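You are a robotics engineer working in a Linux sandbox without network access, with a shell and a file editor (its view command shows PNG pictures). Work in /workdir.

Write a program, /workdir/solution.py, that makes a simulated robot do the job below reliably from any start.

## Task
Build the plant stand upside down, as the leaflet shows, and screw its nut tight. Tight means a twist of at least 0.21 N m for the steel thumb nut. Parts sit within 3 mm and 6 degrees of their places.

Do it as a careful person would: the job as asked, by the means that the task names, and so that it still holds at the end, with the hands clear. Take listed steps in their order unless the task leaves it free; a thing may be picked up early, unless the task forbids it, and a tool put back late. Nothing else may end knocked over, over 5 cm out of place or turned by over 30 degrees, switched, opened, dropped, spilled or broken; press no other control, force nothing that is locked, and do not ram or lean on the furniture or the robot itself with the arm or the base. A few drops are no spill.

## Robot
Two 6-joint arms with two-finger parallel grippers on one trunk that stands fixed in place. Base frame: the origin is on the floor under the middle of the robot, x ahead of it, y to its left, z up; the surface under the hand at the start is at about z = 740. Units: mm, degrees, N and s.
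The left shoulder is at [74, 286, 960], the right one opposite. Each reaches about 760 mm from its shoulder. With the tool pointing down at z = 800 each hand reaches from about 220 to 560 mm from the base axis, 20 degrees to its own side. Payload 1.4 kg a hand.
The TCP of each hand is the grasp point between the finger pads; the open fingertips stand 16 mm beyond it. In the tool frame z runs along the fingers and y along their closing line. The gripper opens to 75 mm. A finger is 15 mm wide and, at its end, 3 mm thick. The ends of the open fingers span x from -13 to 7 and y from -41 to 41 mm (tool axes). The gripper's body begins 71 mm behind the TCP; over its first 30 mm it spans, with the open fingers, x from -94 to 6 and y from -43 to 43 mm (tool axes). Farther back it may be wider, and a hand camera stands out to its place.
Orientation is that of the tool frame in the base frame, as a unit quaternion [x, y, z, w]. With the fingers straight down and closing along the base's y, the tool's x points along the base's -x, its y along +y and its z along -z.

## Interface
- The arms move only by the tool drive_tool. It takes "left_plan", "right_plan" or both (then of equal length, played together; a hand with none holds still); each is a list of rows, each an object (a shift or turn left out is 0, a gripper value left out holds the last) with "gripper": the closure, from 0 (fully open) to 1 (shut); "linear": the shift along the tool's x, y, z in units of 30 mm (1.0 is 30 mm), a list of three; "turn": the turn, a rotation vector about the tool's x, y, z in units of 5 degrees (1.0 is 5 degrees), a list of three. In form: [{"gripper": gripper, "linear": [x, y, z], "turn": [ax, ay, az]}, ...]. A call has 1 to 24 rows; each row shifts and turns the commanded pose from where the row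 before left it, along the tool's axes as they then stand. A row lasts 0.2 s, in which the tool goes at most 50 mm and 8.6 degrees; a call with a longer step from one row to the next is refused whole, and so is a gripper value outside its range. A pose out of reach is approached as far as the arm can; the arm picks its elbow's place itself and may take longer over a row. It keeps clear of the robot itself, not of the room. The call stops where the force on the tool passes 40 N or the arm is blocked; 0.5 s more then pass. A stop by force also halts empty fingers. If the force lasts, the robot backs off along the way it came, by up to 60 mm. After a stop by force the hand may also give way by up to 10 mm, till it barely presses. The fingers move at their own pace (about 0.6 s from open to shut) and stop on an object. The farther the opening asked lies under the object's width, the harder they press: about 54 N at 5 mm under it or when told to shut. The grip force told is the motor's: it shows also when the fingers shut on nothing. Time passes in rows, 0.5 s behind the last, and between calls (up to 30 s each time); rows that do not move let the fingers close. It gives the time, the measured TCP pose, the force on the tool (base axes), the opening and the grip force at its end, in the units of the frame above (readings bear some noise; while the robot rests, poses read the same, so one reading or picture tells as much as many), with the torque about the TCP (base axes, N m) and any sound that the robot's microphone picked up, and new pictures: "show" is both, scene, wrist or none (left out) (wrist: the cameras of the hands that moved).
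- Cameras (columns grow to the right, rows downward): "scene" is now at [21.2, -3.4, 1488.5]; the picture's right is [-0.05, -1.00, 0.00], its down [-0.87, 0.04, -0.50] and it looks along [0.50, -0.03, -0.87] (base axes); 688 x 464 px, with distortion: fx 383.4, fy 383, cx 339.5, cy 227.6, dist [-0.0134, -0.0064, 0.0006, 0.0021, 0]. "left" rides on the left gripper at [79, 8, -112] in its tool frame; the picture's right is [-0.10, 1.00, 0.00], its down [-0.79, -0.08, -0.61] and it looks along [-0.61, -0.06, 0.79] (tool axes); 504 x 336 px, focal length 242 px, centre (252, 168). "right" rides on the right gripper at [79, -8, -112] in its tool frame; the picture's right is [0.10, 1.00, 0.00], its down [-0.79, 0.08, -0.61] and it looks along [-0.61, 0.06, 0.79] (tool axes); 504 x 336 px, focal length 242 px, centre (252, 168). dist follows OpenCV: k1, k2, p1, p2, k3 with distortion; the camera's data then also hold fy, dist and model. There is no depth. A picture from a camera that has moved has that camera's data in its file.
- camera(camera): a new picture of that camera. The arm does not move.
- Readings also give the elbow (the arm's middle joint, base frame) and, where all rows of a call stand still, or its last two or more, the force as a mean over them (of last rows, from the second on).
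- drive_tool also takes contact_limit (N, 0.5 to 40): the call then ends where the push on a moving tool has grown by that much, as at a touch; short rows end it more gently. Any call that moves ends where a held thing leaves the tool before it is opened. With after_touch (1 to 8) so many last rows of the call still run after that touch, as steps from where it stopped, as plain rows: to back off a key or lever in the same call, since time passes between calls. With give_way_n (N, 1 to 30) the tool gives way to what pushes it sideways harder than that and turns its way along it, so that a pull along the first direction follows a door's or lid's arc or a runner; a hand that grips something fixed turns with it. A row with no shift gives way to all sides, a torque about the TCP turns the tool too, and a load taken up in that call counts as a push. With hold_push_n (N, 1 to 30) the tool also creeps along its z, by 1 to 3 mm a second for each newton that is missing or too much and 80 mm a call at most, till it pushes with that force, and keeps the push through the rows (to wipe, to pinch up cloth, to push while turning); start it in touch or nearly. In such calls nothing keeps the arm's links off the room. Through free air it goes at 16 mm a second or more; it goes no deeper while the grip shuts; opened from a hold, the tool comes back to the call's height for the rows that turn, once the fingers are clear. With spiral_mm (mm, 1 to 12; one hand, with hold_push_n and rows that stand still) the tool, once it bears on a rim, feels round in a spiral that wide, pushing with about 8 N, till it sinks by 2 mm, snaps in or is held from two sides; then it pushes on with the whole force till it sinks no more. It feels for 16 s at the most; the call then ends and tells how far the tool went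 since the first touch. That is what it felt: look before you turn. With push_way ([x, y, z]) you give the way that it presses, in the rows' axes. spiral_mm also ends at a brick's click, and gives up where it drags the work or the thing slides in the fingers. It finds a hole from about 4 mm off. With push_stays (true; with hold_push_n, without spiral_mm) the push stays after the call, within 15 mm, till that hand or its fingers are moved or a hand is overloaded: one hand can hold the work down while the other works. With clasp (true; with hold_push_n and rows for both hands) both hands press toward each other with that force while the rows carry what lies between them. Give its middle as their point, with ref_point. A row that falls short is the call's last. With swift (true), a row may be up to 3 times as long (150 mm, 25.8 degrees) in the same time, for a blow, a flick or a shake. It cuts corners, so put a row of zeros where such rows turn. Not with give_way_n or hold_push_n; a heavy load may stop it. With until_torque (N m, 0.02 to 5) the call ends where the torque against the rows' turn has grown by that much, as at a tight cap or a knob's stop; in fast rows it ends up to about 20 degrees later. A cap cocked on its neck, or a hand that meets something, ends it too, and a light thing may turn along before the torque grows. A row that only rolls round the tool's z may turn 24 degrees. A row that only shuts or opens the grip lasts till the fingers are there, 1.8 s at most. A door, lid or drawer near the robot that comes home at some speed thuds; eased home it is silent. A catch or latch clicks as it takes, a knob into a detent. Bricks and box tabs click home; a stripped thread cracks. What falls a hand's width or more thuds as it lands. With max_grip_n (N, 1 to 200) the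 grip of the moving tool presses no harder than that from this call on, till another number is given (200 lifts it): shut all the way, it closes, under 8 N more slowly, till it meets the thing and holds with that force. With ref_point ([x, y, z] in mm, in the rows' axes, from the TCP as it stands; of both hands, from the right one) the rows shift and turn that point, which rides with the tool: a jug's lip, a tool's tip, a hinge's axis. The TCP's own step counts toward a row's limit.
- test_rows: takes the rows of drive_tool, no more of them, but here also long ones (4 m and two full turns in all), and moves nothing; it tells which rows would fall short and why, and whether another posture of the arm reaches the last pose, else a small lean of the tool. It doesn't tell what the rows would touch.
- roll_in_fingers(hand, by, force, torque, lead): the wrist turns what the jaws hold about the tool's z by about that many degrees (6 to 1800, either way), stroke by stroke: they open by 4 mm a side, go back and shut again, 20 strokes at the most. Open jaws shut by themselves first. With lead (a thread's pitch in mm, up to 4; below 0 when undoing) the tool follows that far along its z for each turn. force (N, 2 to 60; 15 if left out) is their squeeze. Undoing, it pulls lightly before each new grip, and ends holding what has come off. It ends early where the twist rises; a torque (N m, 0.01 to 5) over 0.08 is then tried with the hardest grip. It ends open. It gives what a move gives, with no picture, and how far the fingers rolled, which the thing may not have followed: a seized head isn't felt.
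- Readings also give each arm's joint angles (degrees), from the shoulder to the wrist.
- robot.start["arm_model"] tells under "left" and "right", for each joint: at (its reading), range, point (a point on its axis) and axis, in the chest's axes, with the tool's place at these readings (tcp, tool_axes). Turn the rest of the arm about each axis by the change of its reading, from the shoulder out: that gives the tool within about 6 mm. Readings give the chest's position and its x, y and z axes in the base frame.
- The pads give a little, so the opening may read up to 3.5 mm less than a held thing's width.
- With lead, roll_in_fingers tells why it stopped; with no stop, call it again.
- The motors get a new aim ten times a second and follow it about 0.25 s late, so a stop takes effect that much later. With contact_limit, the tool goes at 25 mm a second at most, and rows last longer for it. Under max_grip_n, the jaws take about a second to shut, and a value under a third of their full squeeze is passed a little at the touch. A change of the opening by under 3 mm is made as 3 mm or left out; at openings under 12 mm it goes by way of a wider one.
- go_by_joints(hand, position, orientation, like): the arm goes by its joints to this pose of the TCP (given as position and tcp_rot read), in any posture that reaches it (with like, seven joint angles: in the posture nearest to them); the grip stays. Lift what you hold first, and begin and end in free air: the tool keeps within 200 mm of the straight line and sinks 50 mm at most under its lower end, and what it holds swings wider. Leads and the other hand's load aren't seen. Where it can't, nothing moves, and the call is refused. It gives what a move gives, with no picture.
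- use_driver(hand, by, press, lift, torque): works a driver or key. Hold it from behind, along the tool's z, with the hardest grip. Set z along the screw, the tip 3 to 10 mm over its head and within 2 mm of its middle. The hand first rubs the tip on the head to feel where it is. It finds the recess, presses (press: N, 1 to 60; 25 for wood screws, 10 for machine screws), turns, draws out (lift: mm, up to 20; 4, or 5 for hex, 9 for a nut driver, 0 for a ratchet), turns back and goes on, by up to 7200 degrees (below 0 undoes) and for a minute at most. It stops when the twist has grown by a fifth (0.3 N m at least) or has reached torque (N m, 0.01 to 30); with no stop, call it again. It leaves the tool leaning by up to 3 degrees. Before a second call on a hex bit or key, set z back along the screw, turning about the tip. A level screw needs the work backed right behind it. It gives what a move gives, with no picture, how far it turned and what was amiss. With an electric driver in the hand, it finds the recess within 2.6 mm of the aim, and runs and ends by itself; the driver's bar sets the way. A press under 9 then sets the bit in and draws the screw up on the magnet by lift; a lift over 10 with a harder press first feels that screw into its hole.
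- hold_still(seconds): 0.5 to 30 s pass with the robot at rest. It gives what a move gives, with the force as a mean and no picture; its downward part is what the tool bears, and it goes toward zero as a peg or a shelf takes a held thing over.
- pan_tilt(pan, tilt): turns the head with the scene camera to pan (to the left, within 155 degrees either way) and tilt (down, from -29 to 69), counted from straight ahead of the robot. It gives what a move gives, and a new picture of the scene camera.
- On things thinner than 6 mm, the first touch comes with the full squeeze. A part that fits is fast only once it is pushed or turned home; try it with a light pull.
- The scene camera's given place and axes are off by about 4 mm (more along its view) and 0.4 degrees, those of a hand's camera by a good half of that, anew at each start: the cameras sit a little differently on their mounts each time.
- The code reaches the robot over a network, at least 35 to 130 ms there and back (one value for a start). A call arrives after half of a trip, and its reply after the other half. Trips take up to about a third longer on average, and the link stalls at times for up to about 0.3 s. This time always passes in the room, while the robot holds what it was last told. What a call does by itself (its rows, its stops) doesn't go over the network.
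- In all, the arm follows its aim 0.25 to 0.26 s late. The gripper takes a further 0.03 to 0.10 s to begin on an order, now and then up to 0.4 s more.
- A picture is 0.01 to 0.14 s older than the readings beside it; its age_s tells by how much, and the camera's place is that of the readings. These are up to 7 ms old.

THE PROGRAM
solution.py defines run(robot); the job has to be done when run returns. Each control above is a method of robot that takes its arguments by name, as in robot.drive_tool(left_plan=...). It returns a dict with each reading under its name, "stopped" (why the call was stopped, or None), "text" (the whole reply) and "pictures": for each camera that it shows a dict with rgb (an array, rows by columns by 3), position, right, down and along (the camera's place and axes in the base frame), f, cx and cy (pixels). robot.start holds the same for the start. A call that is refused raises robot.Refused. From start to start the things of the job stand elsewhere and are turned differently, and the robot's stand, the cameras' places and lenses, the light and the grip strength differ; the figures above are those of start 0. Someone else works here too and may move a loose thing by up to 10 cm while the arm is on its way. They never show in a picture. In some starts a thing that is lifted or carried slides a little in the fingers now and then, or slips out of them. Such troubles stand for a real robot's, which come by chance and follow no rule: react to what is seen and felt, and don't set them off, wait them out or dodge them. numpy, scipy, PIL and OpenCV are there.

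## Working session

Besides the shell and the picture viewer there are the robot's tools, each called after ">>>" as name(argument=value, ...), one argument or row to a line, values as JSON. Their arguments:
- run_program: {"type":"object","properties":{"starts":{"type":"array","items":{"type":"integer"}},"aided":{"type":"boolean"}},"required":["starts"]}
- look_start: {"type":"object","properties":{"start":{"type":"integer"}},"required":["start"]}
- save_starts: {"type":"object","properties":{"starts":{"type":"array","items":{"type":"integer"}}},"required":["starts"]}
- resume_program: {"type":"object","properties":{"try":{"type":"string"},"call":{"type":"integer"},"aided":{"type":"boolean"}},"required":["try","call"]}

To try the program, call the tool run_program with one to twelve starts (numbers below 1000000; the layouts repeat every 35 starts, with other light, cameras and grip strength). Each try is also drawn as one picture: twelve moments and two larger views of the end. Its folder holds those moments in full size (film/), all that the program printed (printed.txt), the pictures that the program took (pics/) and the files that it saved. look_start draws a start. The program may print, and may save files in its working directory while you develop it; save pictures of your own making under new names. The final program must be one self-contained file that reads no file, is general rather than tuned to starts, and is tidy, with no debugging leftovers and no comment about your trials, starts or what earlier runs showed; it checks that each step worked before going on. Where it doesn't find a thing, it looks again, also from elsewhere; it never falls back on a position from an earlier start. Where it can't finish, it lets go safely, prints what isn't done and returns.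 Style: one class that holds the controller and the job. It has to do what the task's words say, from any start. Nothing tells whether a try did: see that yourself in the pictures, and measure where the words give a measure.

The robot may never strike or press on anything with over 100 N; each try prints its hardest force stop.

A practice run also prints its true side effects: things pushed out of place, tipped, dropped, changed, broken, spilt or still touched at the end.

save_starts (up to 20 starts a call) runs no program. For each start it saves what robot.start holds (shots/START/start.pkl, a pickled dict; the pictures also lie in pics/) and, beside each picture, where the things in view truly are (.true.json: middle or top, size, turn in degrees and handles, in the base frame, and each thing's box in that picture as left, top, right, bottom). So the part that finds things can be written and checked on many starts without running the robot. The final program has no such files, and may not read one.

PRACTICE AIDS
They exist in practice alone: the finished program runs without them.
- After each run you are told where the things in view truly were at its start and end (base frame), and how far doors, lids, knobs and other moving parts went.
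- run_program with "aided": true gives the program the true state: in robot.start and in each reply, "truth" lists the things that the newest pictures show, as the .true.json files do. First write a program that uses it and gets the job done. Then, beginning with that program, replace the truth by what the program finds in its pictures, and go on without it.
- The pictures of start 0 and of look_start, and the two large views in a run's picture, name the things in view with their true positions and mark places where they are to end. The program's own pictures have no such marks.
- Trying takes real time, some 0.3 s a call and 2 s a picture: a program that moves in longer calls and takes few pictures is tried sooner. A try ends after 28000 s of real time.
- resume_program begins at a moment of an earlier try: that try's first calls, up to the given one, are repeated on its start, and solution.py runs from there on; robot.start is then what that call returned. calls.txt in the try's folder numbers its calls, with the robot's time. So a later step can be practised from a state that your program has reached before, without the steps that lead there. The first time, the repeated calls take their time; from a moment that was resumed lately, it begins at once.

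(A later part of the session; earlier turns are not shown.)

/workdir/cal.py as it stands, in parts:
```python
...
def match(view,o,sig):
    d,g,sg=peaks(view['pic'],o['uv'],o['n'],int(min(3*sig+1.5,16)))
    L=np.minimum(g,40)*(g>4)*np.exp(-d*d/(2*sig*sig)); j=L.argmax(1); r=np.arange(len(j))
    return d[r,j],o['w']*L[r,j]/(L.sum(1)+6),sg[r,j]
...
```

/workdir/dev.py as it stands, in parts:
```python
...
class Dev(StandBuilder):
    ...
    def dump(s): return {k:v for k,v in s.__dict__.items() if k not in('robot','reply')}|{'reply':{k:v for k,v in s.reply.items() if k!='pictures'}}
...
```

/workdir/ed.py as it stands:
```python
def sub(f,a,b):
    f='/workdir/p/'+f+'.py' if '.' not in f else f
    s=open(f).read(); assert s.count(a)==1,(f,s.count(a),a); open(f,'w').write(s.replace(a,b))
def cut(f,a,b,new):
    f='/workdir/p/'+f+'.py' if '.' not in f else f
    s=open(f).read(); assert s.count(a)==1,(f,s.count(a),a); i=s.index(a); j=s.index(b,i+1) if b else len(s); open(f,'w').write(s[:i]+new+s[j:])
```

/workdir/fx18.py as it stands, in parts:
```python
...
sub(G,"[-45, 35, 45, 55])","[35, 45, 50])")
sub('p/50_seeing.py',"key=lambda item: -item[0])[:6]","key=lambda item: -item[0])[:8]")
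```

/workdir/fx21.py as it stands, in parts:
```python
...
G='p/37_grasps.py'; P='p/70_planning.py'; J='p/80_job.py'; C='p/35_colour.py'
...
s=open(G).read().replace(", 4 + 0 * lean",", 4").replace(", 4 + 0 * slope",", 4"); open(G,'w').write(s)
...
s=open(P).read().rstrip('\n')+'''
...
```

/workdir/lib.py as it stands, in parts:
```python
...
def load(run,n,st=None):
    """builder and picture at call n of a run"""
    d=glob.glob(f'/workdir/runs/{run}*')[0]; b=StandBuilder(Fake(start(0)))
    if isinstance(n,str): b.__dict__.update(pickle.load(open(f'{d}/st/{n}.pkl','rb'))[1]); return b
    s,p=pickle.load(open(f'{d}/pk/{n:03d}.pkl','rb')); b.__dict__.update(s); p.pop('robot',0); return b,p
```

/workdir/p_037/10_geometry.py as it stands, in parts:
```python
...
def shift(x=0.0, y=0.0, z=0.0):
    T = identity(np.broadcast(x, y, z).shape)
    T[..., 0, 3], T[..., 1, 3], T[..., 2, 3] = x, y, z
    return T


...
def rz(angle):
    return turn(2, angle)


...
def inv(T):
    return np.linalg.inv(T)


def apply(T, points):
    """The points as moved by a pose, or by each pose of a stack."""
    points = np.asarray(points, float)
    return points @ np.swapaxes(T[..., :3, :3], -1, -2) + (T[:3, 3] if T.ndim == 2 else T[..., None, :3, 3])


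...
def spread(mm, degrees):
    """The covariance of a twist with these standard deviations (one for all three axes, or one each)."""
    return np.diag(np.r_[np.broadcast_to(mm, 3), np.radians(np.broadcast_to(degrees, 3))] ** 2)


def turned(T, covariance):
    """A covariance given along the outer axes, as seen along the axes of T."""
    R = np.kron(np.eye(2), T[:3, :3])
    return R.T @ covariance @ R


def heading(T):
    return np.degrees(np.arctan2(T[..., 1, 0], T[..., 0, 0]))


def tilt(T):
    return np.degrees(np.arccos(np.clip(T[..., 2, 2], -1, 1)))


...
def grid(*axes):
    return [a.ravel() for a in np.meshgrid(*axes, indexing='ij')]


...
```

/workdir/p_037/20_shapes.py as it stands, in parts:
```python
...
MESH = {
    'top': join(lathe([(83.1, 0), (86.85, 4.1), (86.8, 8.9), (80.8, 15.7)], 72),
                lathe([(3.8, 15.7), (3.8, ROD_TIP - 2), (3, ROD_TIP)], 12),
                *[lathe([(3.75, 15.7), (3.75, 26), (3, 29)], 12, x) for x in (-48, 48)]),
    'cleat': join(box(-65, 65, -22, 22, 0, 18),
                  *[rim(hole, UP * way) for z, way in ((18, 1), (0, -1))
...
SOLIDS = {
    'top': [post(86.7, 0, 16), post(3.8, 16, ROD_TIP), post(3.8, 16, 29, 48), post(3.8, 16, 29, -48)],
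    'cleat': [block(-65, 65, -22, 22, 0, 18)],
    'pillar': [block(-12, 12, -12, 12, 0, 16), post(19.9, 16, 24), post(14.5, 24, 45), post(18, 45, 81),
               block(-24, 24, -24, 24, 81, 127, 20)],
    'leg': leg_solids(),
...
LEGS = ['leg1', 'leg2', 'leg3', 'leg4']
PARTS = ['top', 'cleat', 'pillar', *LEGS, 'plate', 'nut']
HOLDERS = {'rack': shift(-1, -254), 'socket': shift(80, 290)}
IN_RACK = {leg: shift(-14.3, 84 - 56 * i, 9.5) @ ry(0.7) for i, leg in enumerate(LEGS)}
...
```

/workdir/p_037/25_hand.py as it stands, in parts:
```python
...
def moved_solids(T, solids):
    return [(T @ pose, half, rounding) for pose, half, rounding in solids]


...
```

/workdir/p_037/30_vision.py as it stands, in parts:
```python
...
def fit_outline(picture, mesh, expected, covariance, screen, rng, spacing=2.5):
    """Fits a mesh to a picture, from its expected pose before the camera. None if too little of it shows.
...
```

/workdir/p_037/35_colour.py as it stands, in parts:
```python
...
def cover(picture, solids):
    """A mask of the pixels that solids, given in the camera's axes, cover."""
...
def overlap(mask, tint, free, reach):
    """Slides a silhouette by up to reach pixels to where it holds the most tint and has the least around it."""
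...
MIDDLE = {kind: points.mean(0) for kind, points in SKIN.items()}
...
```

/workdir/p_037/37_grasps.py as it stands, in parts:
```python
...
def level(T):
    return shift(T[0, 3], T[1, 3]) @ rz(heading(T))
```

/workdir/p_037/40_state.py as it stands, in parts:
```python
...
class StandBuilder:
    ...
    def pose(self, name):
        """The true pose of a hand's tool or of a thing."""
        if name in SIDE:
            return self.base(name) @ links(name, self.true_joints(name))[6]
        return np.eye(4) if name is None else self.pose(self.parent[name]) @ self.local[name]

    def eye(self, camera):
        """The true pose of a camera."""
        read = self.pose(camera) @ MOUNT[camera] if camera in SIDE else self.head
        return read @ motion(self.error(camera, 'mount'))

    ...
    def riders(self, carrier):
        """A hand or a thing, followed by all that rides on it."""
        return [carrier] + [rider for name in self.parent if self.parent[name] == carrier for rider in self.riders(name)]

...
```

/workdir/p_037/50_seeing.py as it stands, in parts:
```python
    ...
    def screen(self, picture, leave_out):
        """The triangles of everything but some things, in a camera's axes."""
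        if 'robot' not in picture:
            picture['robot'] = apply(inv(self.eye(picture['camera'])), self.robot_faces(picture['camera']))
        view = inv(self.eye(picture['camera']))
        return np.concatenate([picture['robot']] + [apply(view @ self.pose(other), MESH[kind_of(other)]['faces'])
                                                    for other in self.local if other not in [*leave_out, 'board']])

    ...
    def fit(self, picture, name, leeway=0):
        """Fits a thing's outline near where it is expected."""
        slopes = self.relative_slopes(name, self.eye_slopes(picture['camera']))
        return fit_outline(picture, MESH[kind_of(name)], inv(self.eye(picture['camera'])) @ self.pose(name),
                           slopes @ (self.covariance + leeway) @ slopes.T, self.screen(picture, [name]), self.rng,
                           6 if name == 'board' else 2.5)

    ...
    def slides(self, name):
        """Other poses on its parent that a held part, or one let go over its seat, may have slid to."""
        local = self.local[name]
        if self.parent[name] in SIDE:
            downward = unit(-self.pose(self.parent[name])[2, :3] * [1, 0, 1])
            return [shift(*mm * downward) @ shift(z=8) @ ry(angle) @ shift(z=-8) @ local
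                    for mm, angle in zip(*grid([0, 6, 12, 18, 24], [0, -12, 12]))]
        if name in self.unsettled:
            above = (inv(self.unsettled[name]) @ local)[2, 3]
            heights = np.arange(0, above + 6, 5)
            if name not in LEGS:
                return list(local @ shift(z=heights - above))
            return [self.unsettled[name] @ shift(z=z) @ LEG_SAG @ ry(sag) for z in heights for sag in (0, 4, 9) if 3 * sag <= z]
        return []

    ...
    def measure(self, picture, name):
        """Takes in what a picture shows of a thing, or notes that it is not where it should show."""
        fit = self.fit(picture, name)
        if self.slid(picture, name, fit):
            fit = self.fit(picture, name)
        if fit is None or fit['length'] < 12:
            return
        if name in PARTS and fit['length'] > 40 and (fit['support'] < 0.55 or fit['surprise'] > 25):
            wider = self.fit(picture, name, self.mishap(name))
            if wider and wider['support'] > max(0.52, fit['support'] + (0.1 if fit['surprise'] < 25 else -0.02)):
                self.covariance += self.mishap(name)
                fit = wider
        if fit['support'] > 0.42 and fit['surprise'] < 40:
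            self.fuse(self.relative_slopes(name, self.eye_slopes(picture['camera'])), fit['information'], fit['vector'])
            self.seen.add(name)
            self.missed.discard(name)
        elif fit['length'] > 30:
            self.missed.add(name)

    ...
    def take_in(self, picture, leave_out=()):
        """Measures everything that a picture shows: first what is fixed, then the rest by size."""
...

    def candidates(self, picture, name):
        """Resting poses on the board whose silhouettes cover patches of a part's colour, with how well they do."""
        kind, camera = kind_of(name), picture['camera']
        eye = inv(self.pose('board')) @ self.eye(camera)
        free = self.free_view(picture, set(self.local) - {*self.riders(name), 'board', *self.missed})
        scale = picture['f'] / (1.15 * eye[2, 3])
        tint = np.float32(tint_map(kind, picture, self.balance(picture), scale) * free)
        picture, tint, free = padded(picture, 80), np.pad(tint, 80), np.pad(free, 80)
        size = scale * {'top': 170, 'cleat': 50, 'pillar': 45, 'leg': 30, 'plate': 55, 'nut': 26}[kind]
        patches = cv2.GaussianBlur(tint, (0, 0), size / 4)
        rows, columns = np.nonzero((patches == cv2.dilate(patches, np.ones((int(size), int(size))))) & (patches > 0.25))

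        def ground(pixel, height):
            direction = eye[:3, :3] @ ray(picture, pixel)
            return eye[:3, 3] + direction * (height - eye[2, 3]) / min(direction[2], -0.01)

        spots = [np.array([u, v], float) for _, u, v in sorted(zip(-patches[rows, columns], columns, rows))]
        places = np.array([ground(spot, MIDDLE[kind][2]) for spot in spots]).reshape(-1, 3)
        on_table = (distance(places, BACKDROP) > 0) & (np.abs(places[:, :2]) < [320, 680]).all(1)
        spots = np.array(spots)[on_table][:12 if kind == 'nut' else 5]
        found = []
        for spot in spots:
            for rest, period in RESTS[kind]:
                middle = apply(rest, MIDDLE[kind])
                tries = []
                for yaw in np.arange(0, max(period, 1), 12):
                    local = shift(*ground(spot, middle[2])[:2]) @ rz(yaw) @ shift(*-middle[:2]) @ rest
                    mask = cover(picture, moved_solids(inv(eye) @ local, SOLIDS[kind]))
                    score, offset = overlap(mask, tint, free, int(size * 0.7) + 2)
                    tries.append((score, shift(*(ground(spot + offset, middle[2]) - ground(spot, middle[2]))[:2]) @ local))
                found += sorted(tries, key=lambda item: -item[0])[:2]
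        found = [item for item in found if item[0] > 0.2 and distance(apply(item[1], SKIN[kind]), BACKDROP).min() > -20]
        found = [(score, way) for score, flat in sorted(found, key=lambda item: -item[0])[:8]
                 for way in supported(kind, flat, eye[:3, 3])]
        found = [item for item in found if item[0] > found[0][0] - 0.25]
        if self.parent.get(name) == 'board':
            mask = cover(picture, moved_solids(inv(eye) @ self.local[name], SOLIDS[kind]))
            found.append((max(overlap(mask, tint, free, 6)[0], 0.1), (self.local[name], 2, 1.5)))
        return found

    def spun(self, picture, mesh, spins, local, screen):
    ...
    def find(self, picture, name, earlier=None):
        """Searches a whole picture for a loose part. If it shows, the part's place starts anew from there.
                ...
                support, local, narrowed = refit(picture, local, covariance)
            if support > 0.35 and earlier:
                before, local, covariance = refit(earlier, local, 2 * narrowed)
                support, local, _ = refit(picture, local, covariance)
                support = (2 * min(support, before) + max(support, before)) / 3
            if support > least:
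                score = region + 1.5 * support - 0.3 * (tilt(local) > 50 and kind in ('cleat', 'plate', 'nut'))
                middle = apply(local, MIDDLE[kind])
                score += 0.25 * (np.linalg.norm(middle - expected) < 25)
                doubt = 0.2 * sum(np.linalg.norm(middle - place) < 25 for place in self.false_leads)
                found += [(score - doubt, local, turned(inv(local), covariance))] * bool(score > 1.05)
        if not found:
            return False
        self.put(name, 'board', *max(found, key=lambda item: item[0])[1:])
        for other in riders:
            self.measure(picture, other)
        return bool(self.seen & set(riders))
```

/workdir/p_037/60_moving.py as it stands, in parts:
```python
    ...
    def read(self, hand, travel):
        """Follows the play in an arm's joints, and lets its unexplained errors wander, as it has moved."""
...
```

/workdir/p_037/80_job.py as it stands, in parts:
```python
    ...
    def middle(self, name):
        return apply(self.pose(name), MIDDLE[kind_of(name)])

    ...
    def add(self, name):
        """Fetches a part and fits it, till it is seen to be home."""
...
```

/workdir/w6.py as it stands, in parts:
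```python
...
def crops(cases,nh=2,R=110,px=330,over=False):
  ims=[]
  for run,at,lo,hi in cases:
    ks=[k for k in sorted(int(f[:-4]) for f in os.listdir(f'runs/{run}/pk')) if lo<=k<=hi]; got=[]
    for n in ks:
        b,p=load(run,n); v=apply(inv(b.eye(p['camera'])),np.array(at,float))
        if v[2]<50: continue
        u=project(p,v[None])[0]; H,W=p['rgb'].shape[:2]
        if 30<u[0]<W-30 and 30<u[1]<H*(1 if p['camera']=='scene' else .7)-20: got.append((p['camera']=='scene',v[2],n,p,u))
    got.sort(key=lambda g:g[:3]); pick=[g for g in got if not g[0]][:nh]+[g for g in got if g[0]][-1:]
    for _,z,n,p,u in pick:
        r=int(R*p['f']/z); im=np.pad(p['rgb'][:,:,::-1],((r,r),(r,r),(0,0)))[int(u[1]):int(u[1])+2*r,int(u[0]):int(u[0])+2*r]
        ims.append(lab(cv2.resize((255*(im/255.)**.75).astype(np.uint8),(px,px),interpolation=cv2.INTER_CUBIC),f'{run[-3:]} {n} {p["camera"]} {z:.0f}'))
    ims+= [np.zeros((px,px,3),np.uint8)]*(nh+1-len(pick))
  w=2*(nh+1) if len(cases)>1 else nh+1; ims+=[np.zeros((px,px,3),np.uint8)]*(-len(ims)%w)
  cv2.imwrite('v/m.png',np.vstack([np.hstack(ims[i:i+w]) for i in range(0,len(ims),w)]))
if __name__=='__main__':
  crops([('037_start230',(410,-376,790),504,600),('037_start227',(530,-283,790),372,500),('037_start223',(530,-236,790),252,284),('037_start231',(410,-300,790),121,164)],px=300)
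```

View /workdir/v/m.png

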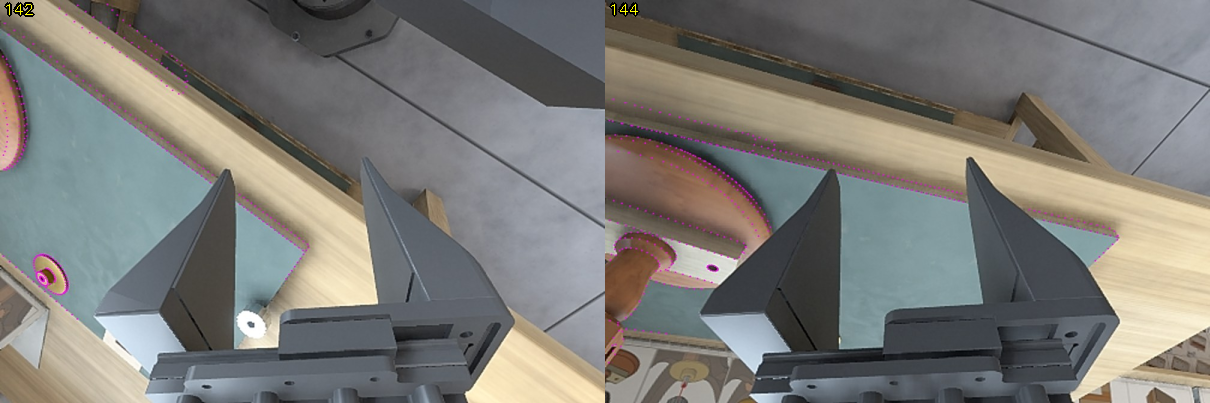

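```bash
cd /workdir; export OMP_NUM_THREADS=1 OPENBLAS_NUM_THREADS=1; cat > fx22.py <<'E'
from ed import *
S='p/50_seeing.py'
sub(S,"{*self.riders(name), 'board', *self.missed})\n        scale","{*self.riders(name), 'board', 'rack' * (kind == 'leg'), *self.missed})\n        scale")
cut(S,"        if self.parent.get(name) == 'board':\n            mask","        return found\n",'''        likely = [(self.local[name], 2, 1.5)] if self.parent.get(name) == 'board' else []
        if kind == 'leg':
            likely += [(self.local['rack'] @ shift(z=lift) @ slot, 4, 3) for slot in self.free_slots(name) for lift in (0, 12)]
        for way in likely:
            mask = cover(picture, moved_solids(inv(eye) @ way[0], SOLIDS[kind]))
            found.append((max(overlap(mask, tint, free, 6)[0], 0.1), way))
''')
sub(S,"    def candidates(self",'''    def free_slots(self, name):
        """The poses in the leg holder into which a leg may have dropped back."""
        others = np.array([self.pose(leg)[:3, 3] for leg in LEGS if leg != name and leg in self.local] + [np.zeros(3)])
        return [slot for slot in IN_RACK.values() if np.linalg.norm(others - (self.pose('rack') @ slot)[:3, 3], axis=1).min() > 20]

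    def candidates(self''')
sub(S,'''        """Other poses on its parent that a held part, or one let go over its seat, may have slid to."""
        local = self.local[name]
''','''        """Other poses on its parent that a held part, one let go over its seat, or a holder may have slid to."""
        local = self.local[name]
        if name in HOLDERS and name in self.missed:
            x, y, yaw = grid(*[np.arange(-100, 101, 20)] * 2, [-24, -12, 0, 12, 24])
            return list(shift(x, y) @ local @ rz(yaw))
''')
sub(S,"        if name in PARTS and fit['length'] > 40","        if name != 'board' and fit['length'] > 40")
E
python fx22.py; cat > w7.py <<'E'
from lib import *
import re
part=int(sys.argv[1]); out=[]
for d in sorted(glob.glob('runs/03[67]_start*'))[part::2]:
    run=d[5:]; L=open(d+'/log.txt').read().split('\n'); finds=[]
    for l in L:
        m=re.match(r'\[(\d+) \d+s\] find (leg.) (True|False)',l)
        if m: finds.append((int(m[1]),m[2]))
        m=re.match(r'\[(\d+) \d+s\] take (leg.)',l)
        if m: cur=(int(m[1]),m[2])
        m=re.match(r'\[(\d+) \d+s\]  took True gap (\d+)',l)
        if m and int(m[2])>10 and finds and finds[-1][1]==cur[1] and cur[0]>=finds[-1][0]:
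            ks=sorted(int(f[:-4]) for f in os.listdir(d+'/pk')); k=[x for x in ks if x>cur[0]][0]; b,_=load(run,k); T=apply(b.local[cur[1]],MIDDLE['leg'])
            for n,name in [f for f in finds if f[1]==cur[1]][-6:]:
                b,p=load(run,n); b.take_in(p,[name]); b.parent.pop(name,0); b.local.pop(name,0); b.missed.discard(name)
                p['view']=inv(b.eye(p['camera']))@b.pose('board'); sc=b.screen(p,[*b.missed])
                for region,(local,h,lean) in b.candidates(p,name):
                    f=fit_outline(p,MESH['leg'],p['view']@local,turned(inv(level(local))@local,spread((4,4,h),(lean,lean,7))),sc,b.rng)
                    if f and f['length']>=12:
                        l2=inv(p['view'])@f['pose']; m_=apply(l2,MIDDLE['leg'])
                        out.append((run,n,p['camera'],region,f['support']-2/f['length'],f['length'],tilt(l2),*m_,np.linalg.norm((m_-T)[:2])))
            finds=[f for f in finds if f[1]!=cur[1]]
pickle.dump(out,open(f'w7_{part}.pkl','wb'))
E
(timeout 560 python w7.py 0 &) ; timeout 560 python w7.py 1; sleep 30; cat > w8.py <<'E'
import pickle,numpy as np,collections
o=pickle.load(open('w7_0.pkl','rb'))+pickle.load(open('w7_1.pkl','rb')); G=collections.defaultdict(list)
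for r in o: G[r[:3]].append(r[3:])
tr,fa=[],[]
for k,v in G.items():
    v=np.array(v); s=v[:,0]+1.5*v[:,1]; t=v[:,-1]<25; f=v[:,-1]>50
    if t.any(): tr.append((s[t].max(),k,v[t][s[t].argmax()]))
    if f.any(): fa.append((s[f].max(),k,v[f][s[f].argmax()],s[t].max() if t.any() else 0))
np.set_printoptions(precision=2,suppress=True,linewidth=200)
print(len(tr),'true',np.percentile([t[0] for t in tr],[0,5,10,25,50,75]),'region',np.percentile([t[2][0] for t in tr],[0,5,10,25,50,75]))
for t in sorted(tr,key=lambda t:t[0])[:10]: print(' T %.2f'%t[0],t[1],t[2])
for t in sorted(fa,key=lambda t:-t[0])[:22]: print(' F %.2f'%t[0],t[1],t[2][:-1],'true %.2f'%t[3])
E
python w8.py
```

```text
89 true [0.66 0.8  0.97 1.14 1.49 1.63] region [0.2  0.27 0.31 0.43 0.56 0.66]
 T 0.66 ('037_start225', 209, 'right') [   0.46    0.14  132.03  142.39   50.47 -206.02   18.93   22.94]
 T 0.75 ('037_start224', 294, 'right') [   0.44    0.21  157.64   57.66   93.74 -162.95   11.62   20.85]
 T 0.76 ('037_start229', 158, 'left') [   0.4     0.24  155.51   91.84 -130.96  144.42   11.18   22.21]
 T 0.77 ('036_start212', 392, 'right') [   0.25    0.34  213.84   85.6    75.25 -327.34   17.84   15.63]
 T 0.79 ('037_start242', 568, 'right') [   0.24    0.36  204.15   53.76  104.11 -210.73   16.96    9.34]
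 T 0.81 ('037_start242', 214, 'right') [  0.32   0.32 219.35 144.08 -79.12 255.63  26.06   6.93]
 T 0.94 ('036_start218', 362, 'right') [   0.43    0.34  125.9   139.43   91.58 -190.86   29.57   21.17]
 T 0.95 ('037_start229', 236, 'right') [  0.34   0.41  64.97  89.45 139.99 -97.98   8.07  24.58]
 T 0.96 ('037_start242', 187, 'right') [   0.55    0.28  109.62   95.52  137.41 -135.04    4.9    24.78]
 T 0.97 ('037_start242', 708, 'right') [   0.43    0.36   67.21   88.44   62.43 -246.44   13.5    21.19]
 F 1.88 ('037_start228', 499, 'left') [   0.74    0.76   63.41   90.96   79.09 -141.17    7.42] true 0.00
 F 1.73 ('036_start216', 242, 'left') [   0.68    0.7    27.07   59.73   22.11 -185.79   16.94] true 1.98
 F 1.58 ('037_start242', 561, 'scene') [  0.48   0.73  85.65  55.68 -99.52 270.08  17.08] true 1.58
 F 1.53 ('037_start227', 257, 'scene') [   0.68    0.57   51.92  142.55 -245.55  326.13   10.82] true 1.54
 F 1.53 ('037_start226', 414, 'scene') [   0.63    0.6    36.44  143.23 -250.79  289.16   10.68] true 1.54
 F 1.52 ('037_start227', 143, 'scene') [   0.67    0.57   50.89  143.23 -245.44  326.5    10.92] true 1.44
 F 1.50 ('037_start226', 270, 'scene') [   0.63    0.58   37.16  142.98 -250.67  287.81    9.77] true 1.44
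 F 1.50 ('037_start230', 153, 'scene') [   0.53    0.64   79.64   59.65 -171.14   -0.15   11.09] true 0.00
 F 1.44 ('037_start242', 839, 'right') [   0.55    0.59   40.14   78.92 -360.53  852.32    6.24] true 0.00
 F 1.41 ('037_start224', 361, 'right') [   0.21    0.79   30.    144.39  -28.31 -305.58   22.49] true 0.00
 F 1.40 ('037_start223', 148, 'right') [   0.54    0.58  163.44   75.84 -166.5   -20.84  -14.29] true 0.00
 F 1.36 ('037_start230', 156, 'right') [   0.64    0.48   25.67   87.59  -24.79 -236.86    3.92] true 0.00
 F 1.35 ('037_start228', 138, 'scene') [   0.51    0.56   81.56  138.68 -176.03    4.89   14.46] true 0.00
 F 1.34 ('037_start242', 180, 'scene') [  0.56   0.52  55.55 119.58 155.17 -97.19  39.84] true 0.00
 F 1.33 ('037_start242', 742, 'right') [   0.65    0.46   35.85   62.17 -357.93  654.84   -3.27] true 0.00
 F 1.29 ('036_start213', 225, 'left') [   0.5     0.52   35.91   55.56  -21.78 -172.92   19.93] true 0.00
 F 1.28 ('036_start213', 223, 'left') [   0.31    0.65   52.7    57.94 -200.13  103.18    5.37] true 0.00
 F 1.28 ('037_start224', 353, 'left') [  0.5    0.52  57.49  93.19 131.33 718.51  -7.14] true 0.00
 F 1.27 ('037_start224', 137, 'left') [   0.16    0.74   58.82    1.6    18.12 -176.79   62.07] true 1.91
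 F 1.27 ('037_start225', 355, 'left') [  0.36   0.61  83.77  58.36 216.05 721.16  12.68] true 0.00
 F 1.26 ('037_start223', 192, 'left') [   0.58    0.45   97.46   62.25 -105.85  167.47   29.66] true 1.18
 F 1.25 ('037_start225', 361, 'left') [   0.64    0.41   44.75   88.2    38.02 -214.44    6.36] true 1.41
```

```bash
cd /workdir; export OMP_NUM_THREADS=1 OPENBLAS_NUM_THREADS=1; cat > fx23.py <<'E'
from ed import *
S='p/50_seeing.py'
sub(S,"(np.abs(places[:, :2]) < [320, 680]).all(1)","(np.abs(places[:, :2] - [45, 0]) < [275, 650]).all(1)")
sub(S,"""                middle = apply(rest, MIDDLE[kind])
                tries = []
""","""                middle = apply(rest, MIDDLE[kind])
                if kind == 'leg' and middle[2] > 10 and (np.abs(ground(spot, middle[2])[:2]) > [155, 395]).any():
                    continue  # Beside the board, shadows look like a leg on its edge.
                tries = []
""")
sub(S,"""                score += 0.25 * (np.linalg.norm(middle - expected) < 25)
""","""                away = np.linalg.norm(middle - expected)
                score += 0.25 * (away < 25) - bool(earlier and away > 60)
""")
E
python fx23.py; cat > w9.py <<'E'
from lib import *
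for run,ns,name in (('037_start230',None,'leg4'),('037_start227',None,'leg4'),('037_start223',253,'leg2'),('037_start231',123,'leg1')):
    ks=sorted(int(f[:-4]) for f in os.listdir(f'runs/{run}/pk')); ns=ns or {'037_start230':505,'037_start227':373}[run]
    for n in [k for k in ks if k>=ns][:7]:
        b,p=load(run,n); t=time.time(); b.take_in(p,[name]); t1=time.time()-t; b.missed.add(name); b.false_leads=[]
        ok=b.find(p,name); R=b.local['rack']
        print(run,n,p['camera'],b.missed,'rack',R[:2,3].round(),round(heading(R)),ok,ok and ((inv(b.pose('rack'))@b.pose(name))[:3,3].round(),round(tilt(b.pose(name)))),f'{t1:.1f}s')
b,p=load('037_start231',450); b.local['rack']=HOLDERS['rack']; t=time.time()
for l in LEGS:
    if l not in b.fitted: b.parent.pop(l,0); b.local.pop(l,0); b.missed.discard(l)
b.take_in(p); b.take_in(p); print(p['camera'],b.missed,b.pose('rack')[:3,3],heading(b.pose('rack')),time.time()-t)
E
python w9.py
```

```text
037_start230 506 scene set() rack [  -1. -254.] 0 True (array([-12., -86.,  14.]), 5) 0.1s
037_start230 509 right set() rack [  -1. -254.] 0 True (array([-16., -84.,  17.]), 9) 0.1s
037_start230 511 scene set() rack [  -1. -254.] 0 True (array([-14., -84.,  12.]), 4) 0.1s
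037_start230 513 right set() rack [  -1. -254.] 0 True (array([-16., -84.,  12.]), 7) 0.1s
037_start230 515 scene set() rack [  -1. -254.] 0 True (array([-13., -85.,  11.]), 4) 0.1s
037_start230 517 right set() rack [  -1. -254.] 0 True (array([-14., -84.,  14.]), 6) 0.1s
037_start230 521 left set() rack [  -1. -254.] 0 False False 0.1s
037_start227 374 scene set() rack [  -1. -254.] 0 True (array([-15., -83.,   9.]), 2) 0.1s
037_start227 378 left {'leg4'} rack [  -1. -254.] 0 False False 0.1s
037_start227 381 left {'leg4'} rack [  -1. -254.] 0 False False 0.1s
037_start227 383 scene set() rack [  -1. -254.] 0 True (array([-18., -81.,  14.]), 2) 0.1s
037_start227 386 left {'leg4'} rack [  -1. -254.] 0 False False 0.1s
037_start227 389 left {'leg4'} rack [  -1. -254.] 0 False False 0.0s
037_start227 392 scene set() rack [  -1. -254.] 0 True (array([-14., -83.,   9.]), 2) 0.1s
037_start223 253 scene set() rack [  -1. -254.] 0 True (array([ -9., -16.,  28.]), 141) 0.1s
037_start223 256 left {'leg2'} rack [  -1. -254.] 0 False False 0.1s
037_start223 258 left {'leg2'} rack [  -1. -254.] 0 False False 0.1s
037_start223 260 scene set() rack [  -1. -254.] 0 True (array([-11., -16.,  29.]), 141) 0.1s
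037_start223 262 left set() rack [  -1. -254.] 0 True (array([-225.,  707.,   40.]), 134) 0.1s
037_start223 264 left set() rack [  -1. -254.] 0 True (array([-232.,  685.,   -6.]), 84) 0.0s
037_start223 268 right set() rack [  -1. -254.] 0 True (array([170., -54.,   7.]), 66) 0.1s
037_start231 123 scene set() rack [  -1. -254.] 0 True (array([-13.,  83.,   8.]), 2) 0.1s
037_start231 126 right set() rack [  -1. -254.] 0 True (array([-15.,  84.,  11.]), 4) 0.1s
037_start231 128 scene set() rack [  -1. -254.] 0 True (array([119.,  59.,  40.]), 146) 0.1s
037_start231 130 right set() rack [  -1. -254.] 0 True (array([-14.,  84.,  12.]), 3) 0.1s
037_start231 132 scene set() rack [  -1. -254.] 0 True (array([-13.,  84.,  11.]), 2) 0.1s
037_start231 134 right set() rack [  -1. -254.] 0 True (array([-16.,  84.,  12.]), 5) 0.1s
037_start231 136 right set() rack [  -4. -254.] 1 True (array([-14.,  84.,  11.]), 5) 0.2s
scene set() [ 380.05 -376.77  752.09] -21.82667653164006 16.915125370025635
```

```bash
cd /workdir; cat final.py; cat mk.sh; wc -l p/*.py
```

```text
"""Builds the clean solution.py from p/."""
import glob,re,ast
s=''.join(open(f).read() for f in sorted(glob.glob('/workdir/p/[1-9]*.py')))
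s=re.sub(r"^ *self\.(mark|say)\(.*\)\n","",s,flags=re.M)
s=s.replace("    def mark(self, tag):\n        pass\n\n","")
a="""            if 'board' not in self.local:
                self.begin()
            for name in PARTS[1:]:
                if name not in self.fitted:
                    self.add(name)
"""
assert a in s
s=s.replace(a,"""            self.begin()
            for name in PARTS[1:]:
                self.add(name)
""")
ast.parse(s); open('/workdir/solution.py','w').write(s)
#!/bin/bash
# mk.sh [resume.pkl|-] [stop tag|-] [extra file]: development build of solution.py
cd /workdir; r=${1:--}; t=${2:--}
(cat p/[1-8]*.py; echo; [ $r = - ] && echo "RESUME=None" || echo "RESUME='/workdir/$r'"; echo "STOP='$t'"; cat dev.py $3) > solution.py
python -m pyflakes solution.py 2>/dev/null; python -c "import ast;ast.parse(open('solution.py').read())"
[ $r = - ] || python -c "import pickle;print('call',pickle.load(open('$r','rb'))[0])"
   209 p/10_geometry.py
   203 p/20_shapes.py
    70 p/25_hand.py
   161 p/30_vision.py
   129 p/35_colour.py
   122 p/37_grasps.py
   185 p/40_state.py
   305 p/50_seeing.py
   256 p/60_moving.py
   233 p/70_planning.py
   512 p/80_job.py
    99 p/85_nut.py
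     3 p/90_run.py
  2487 total
```

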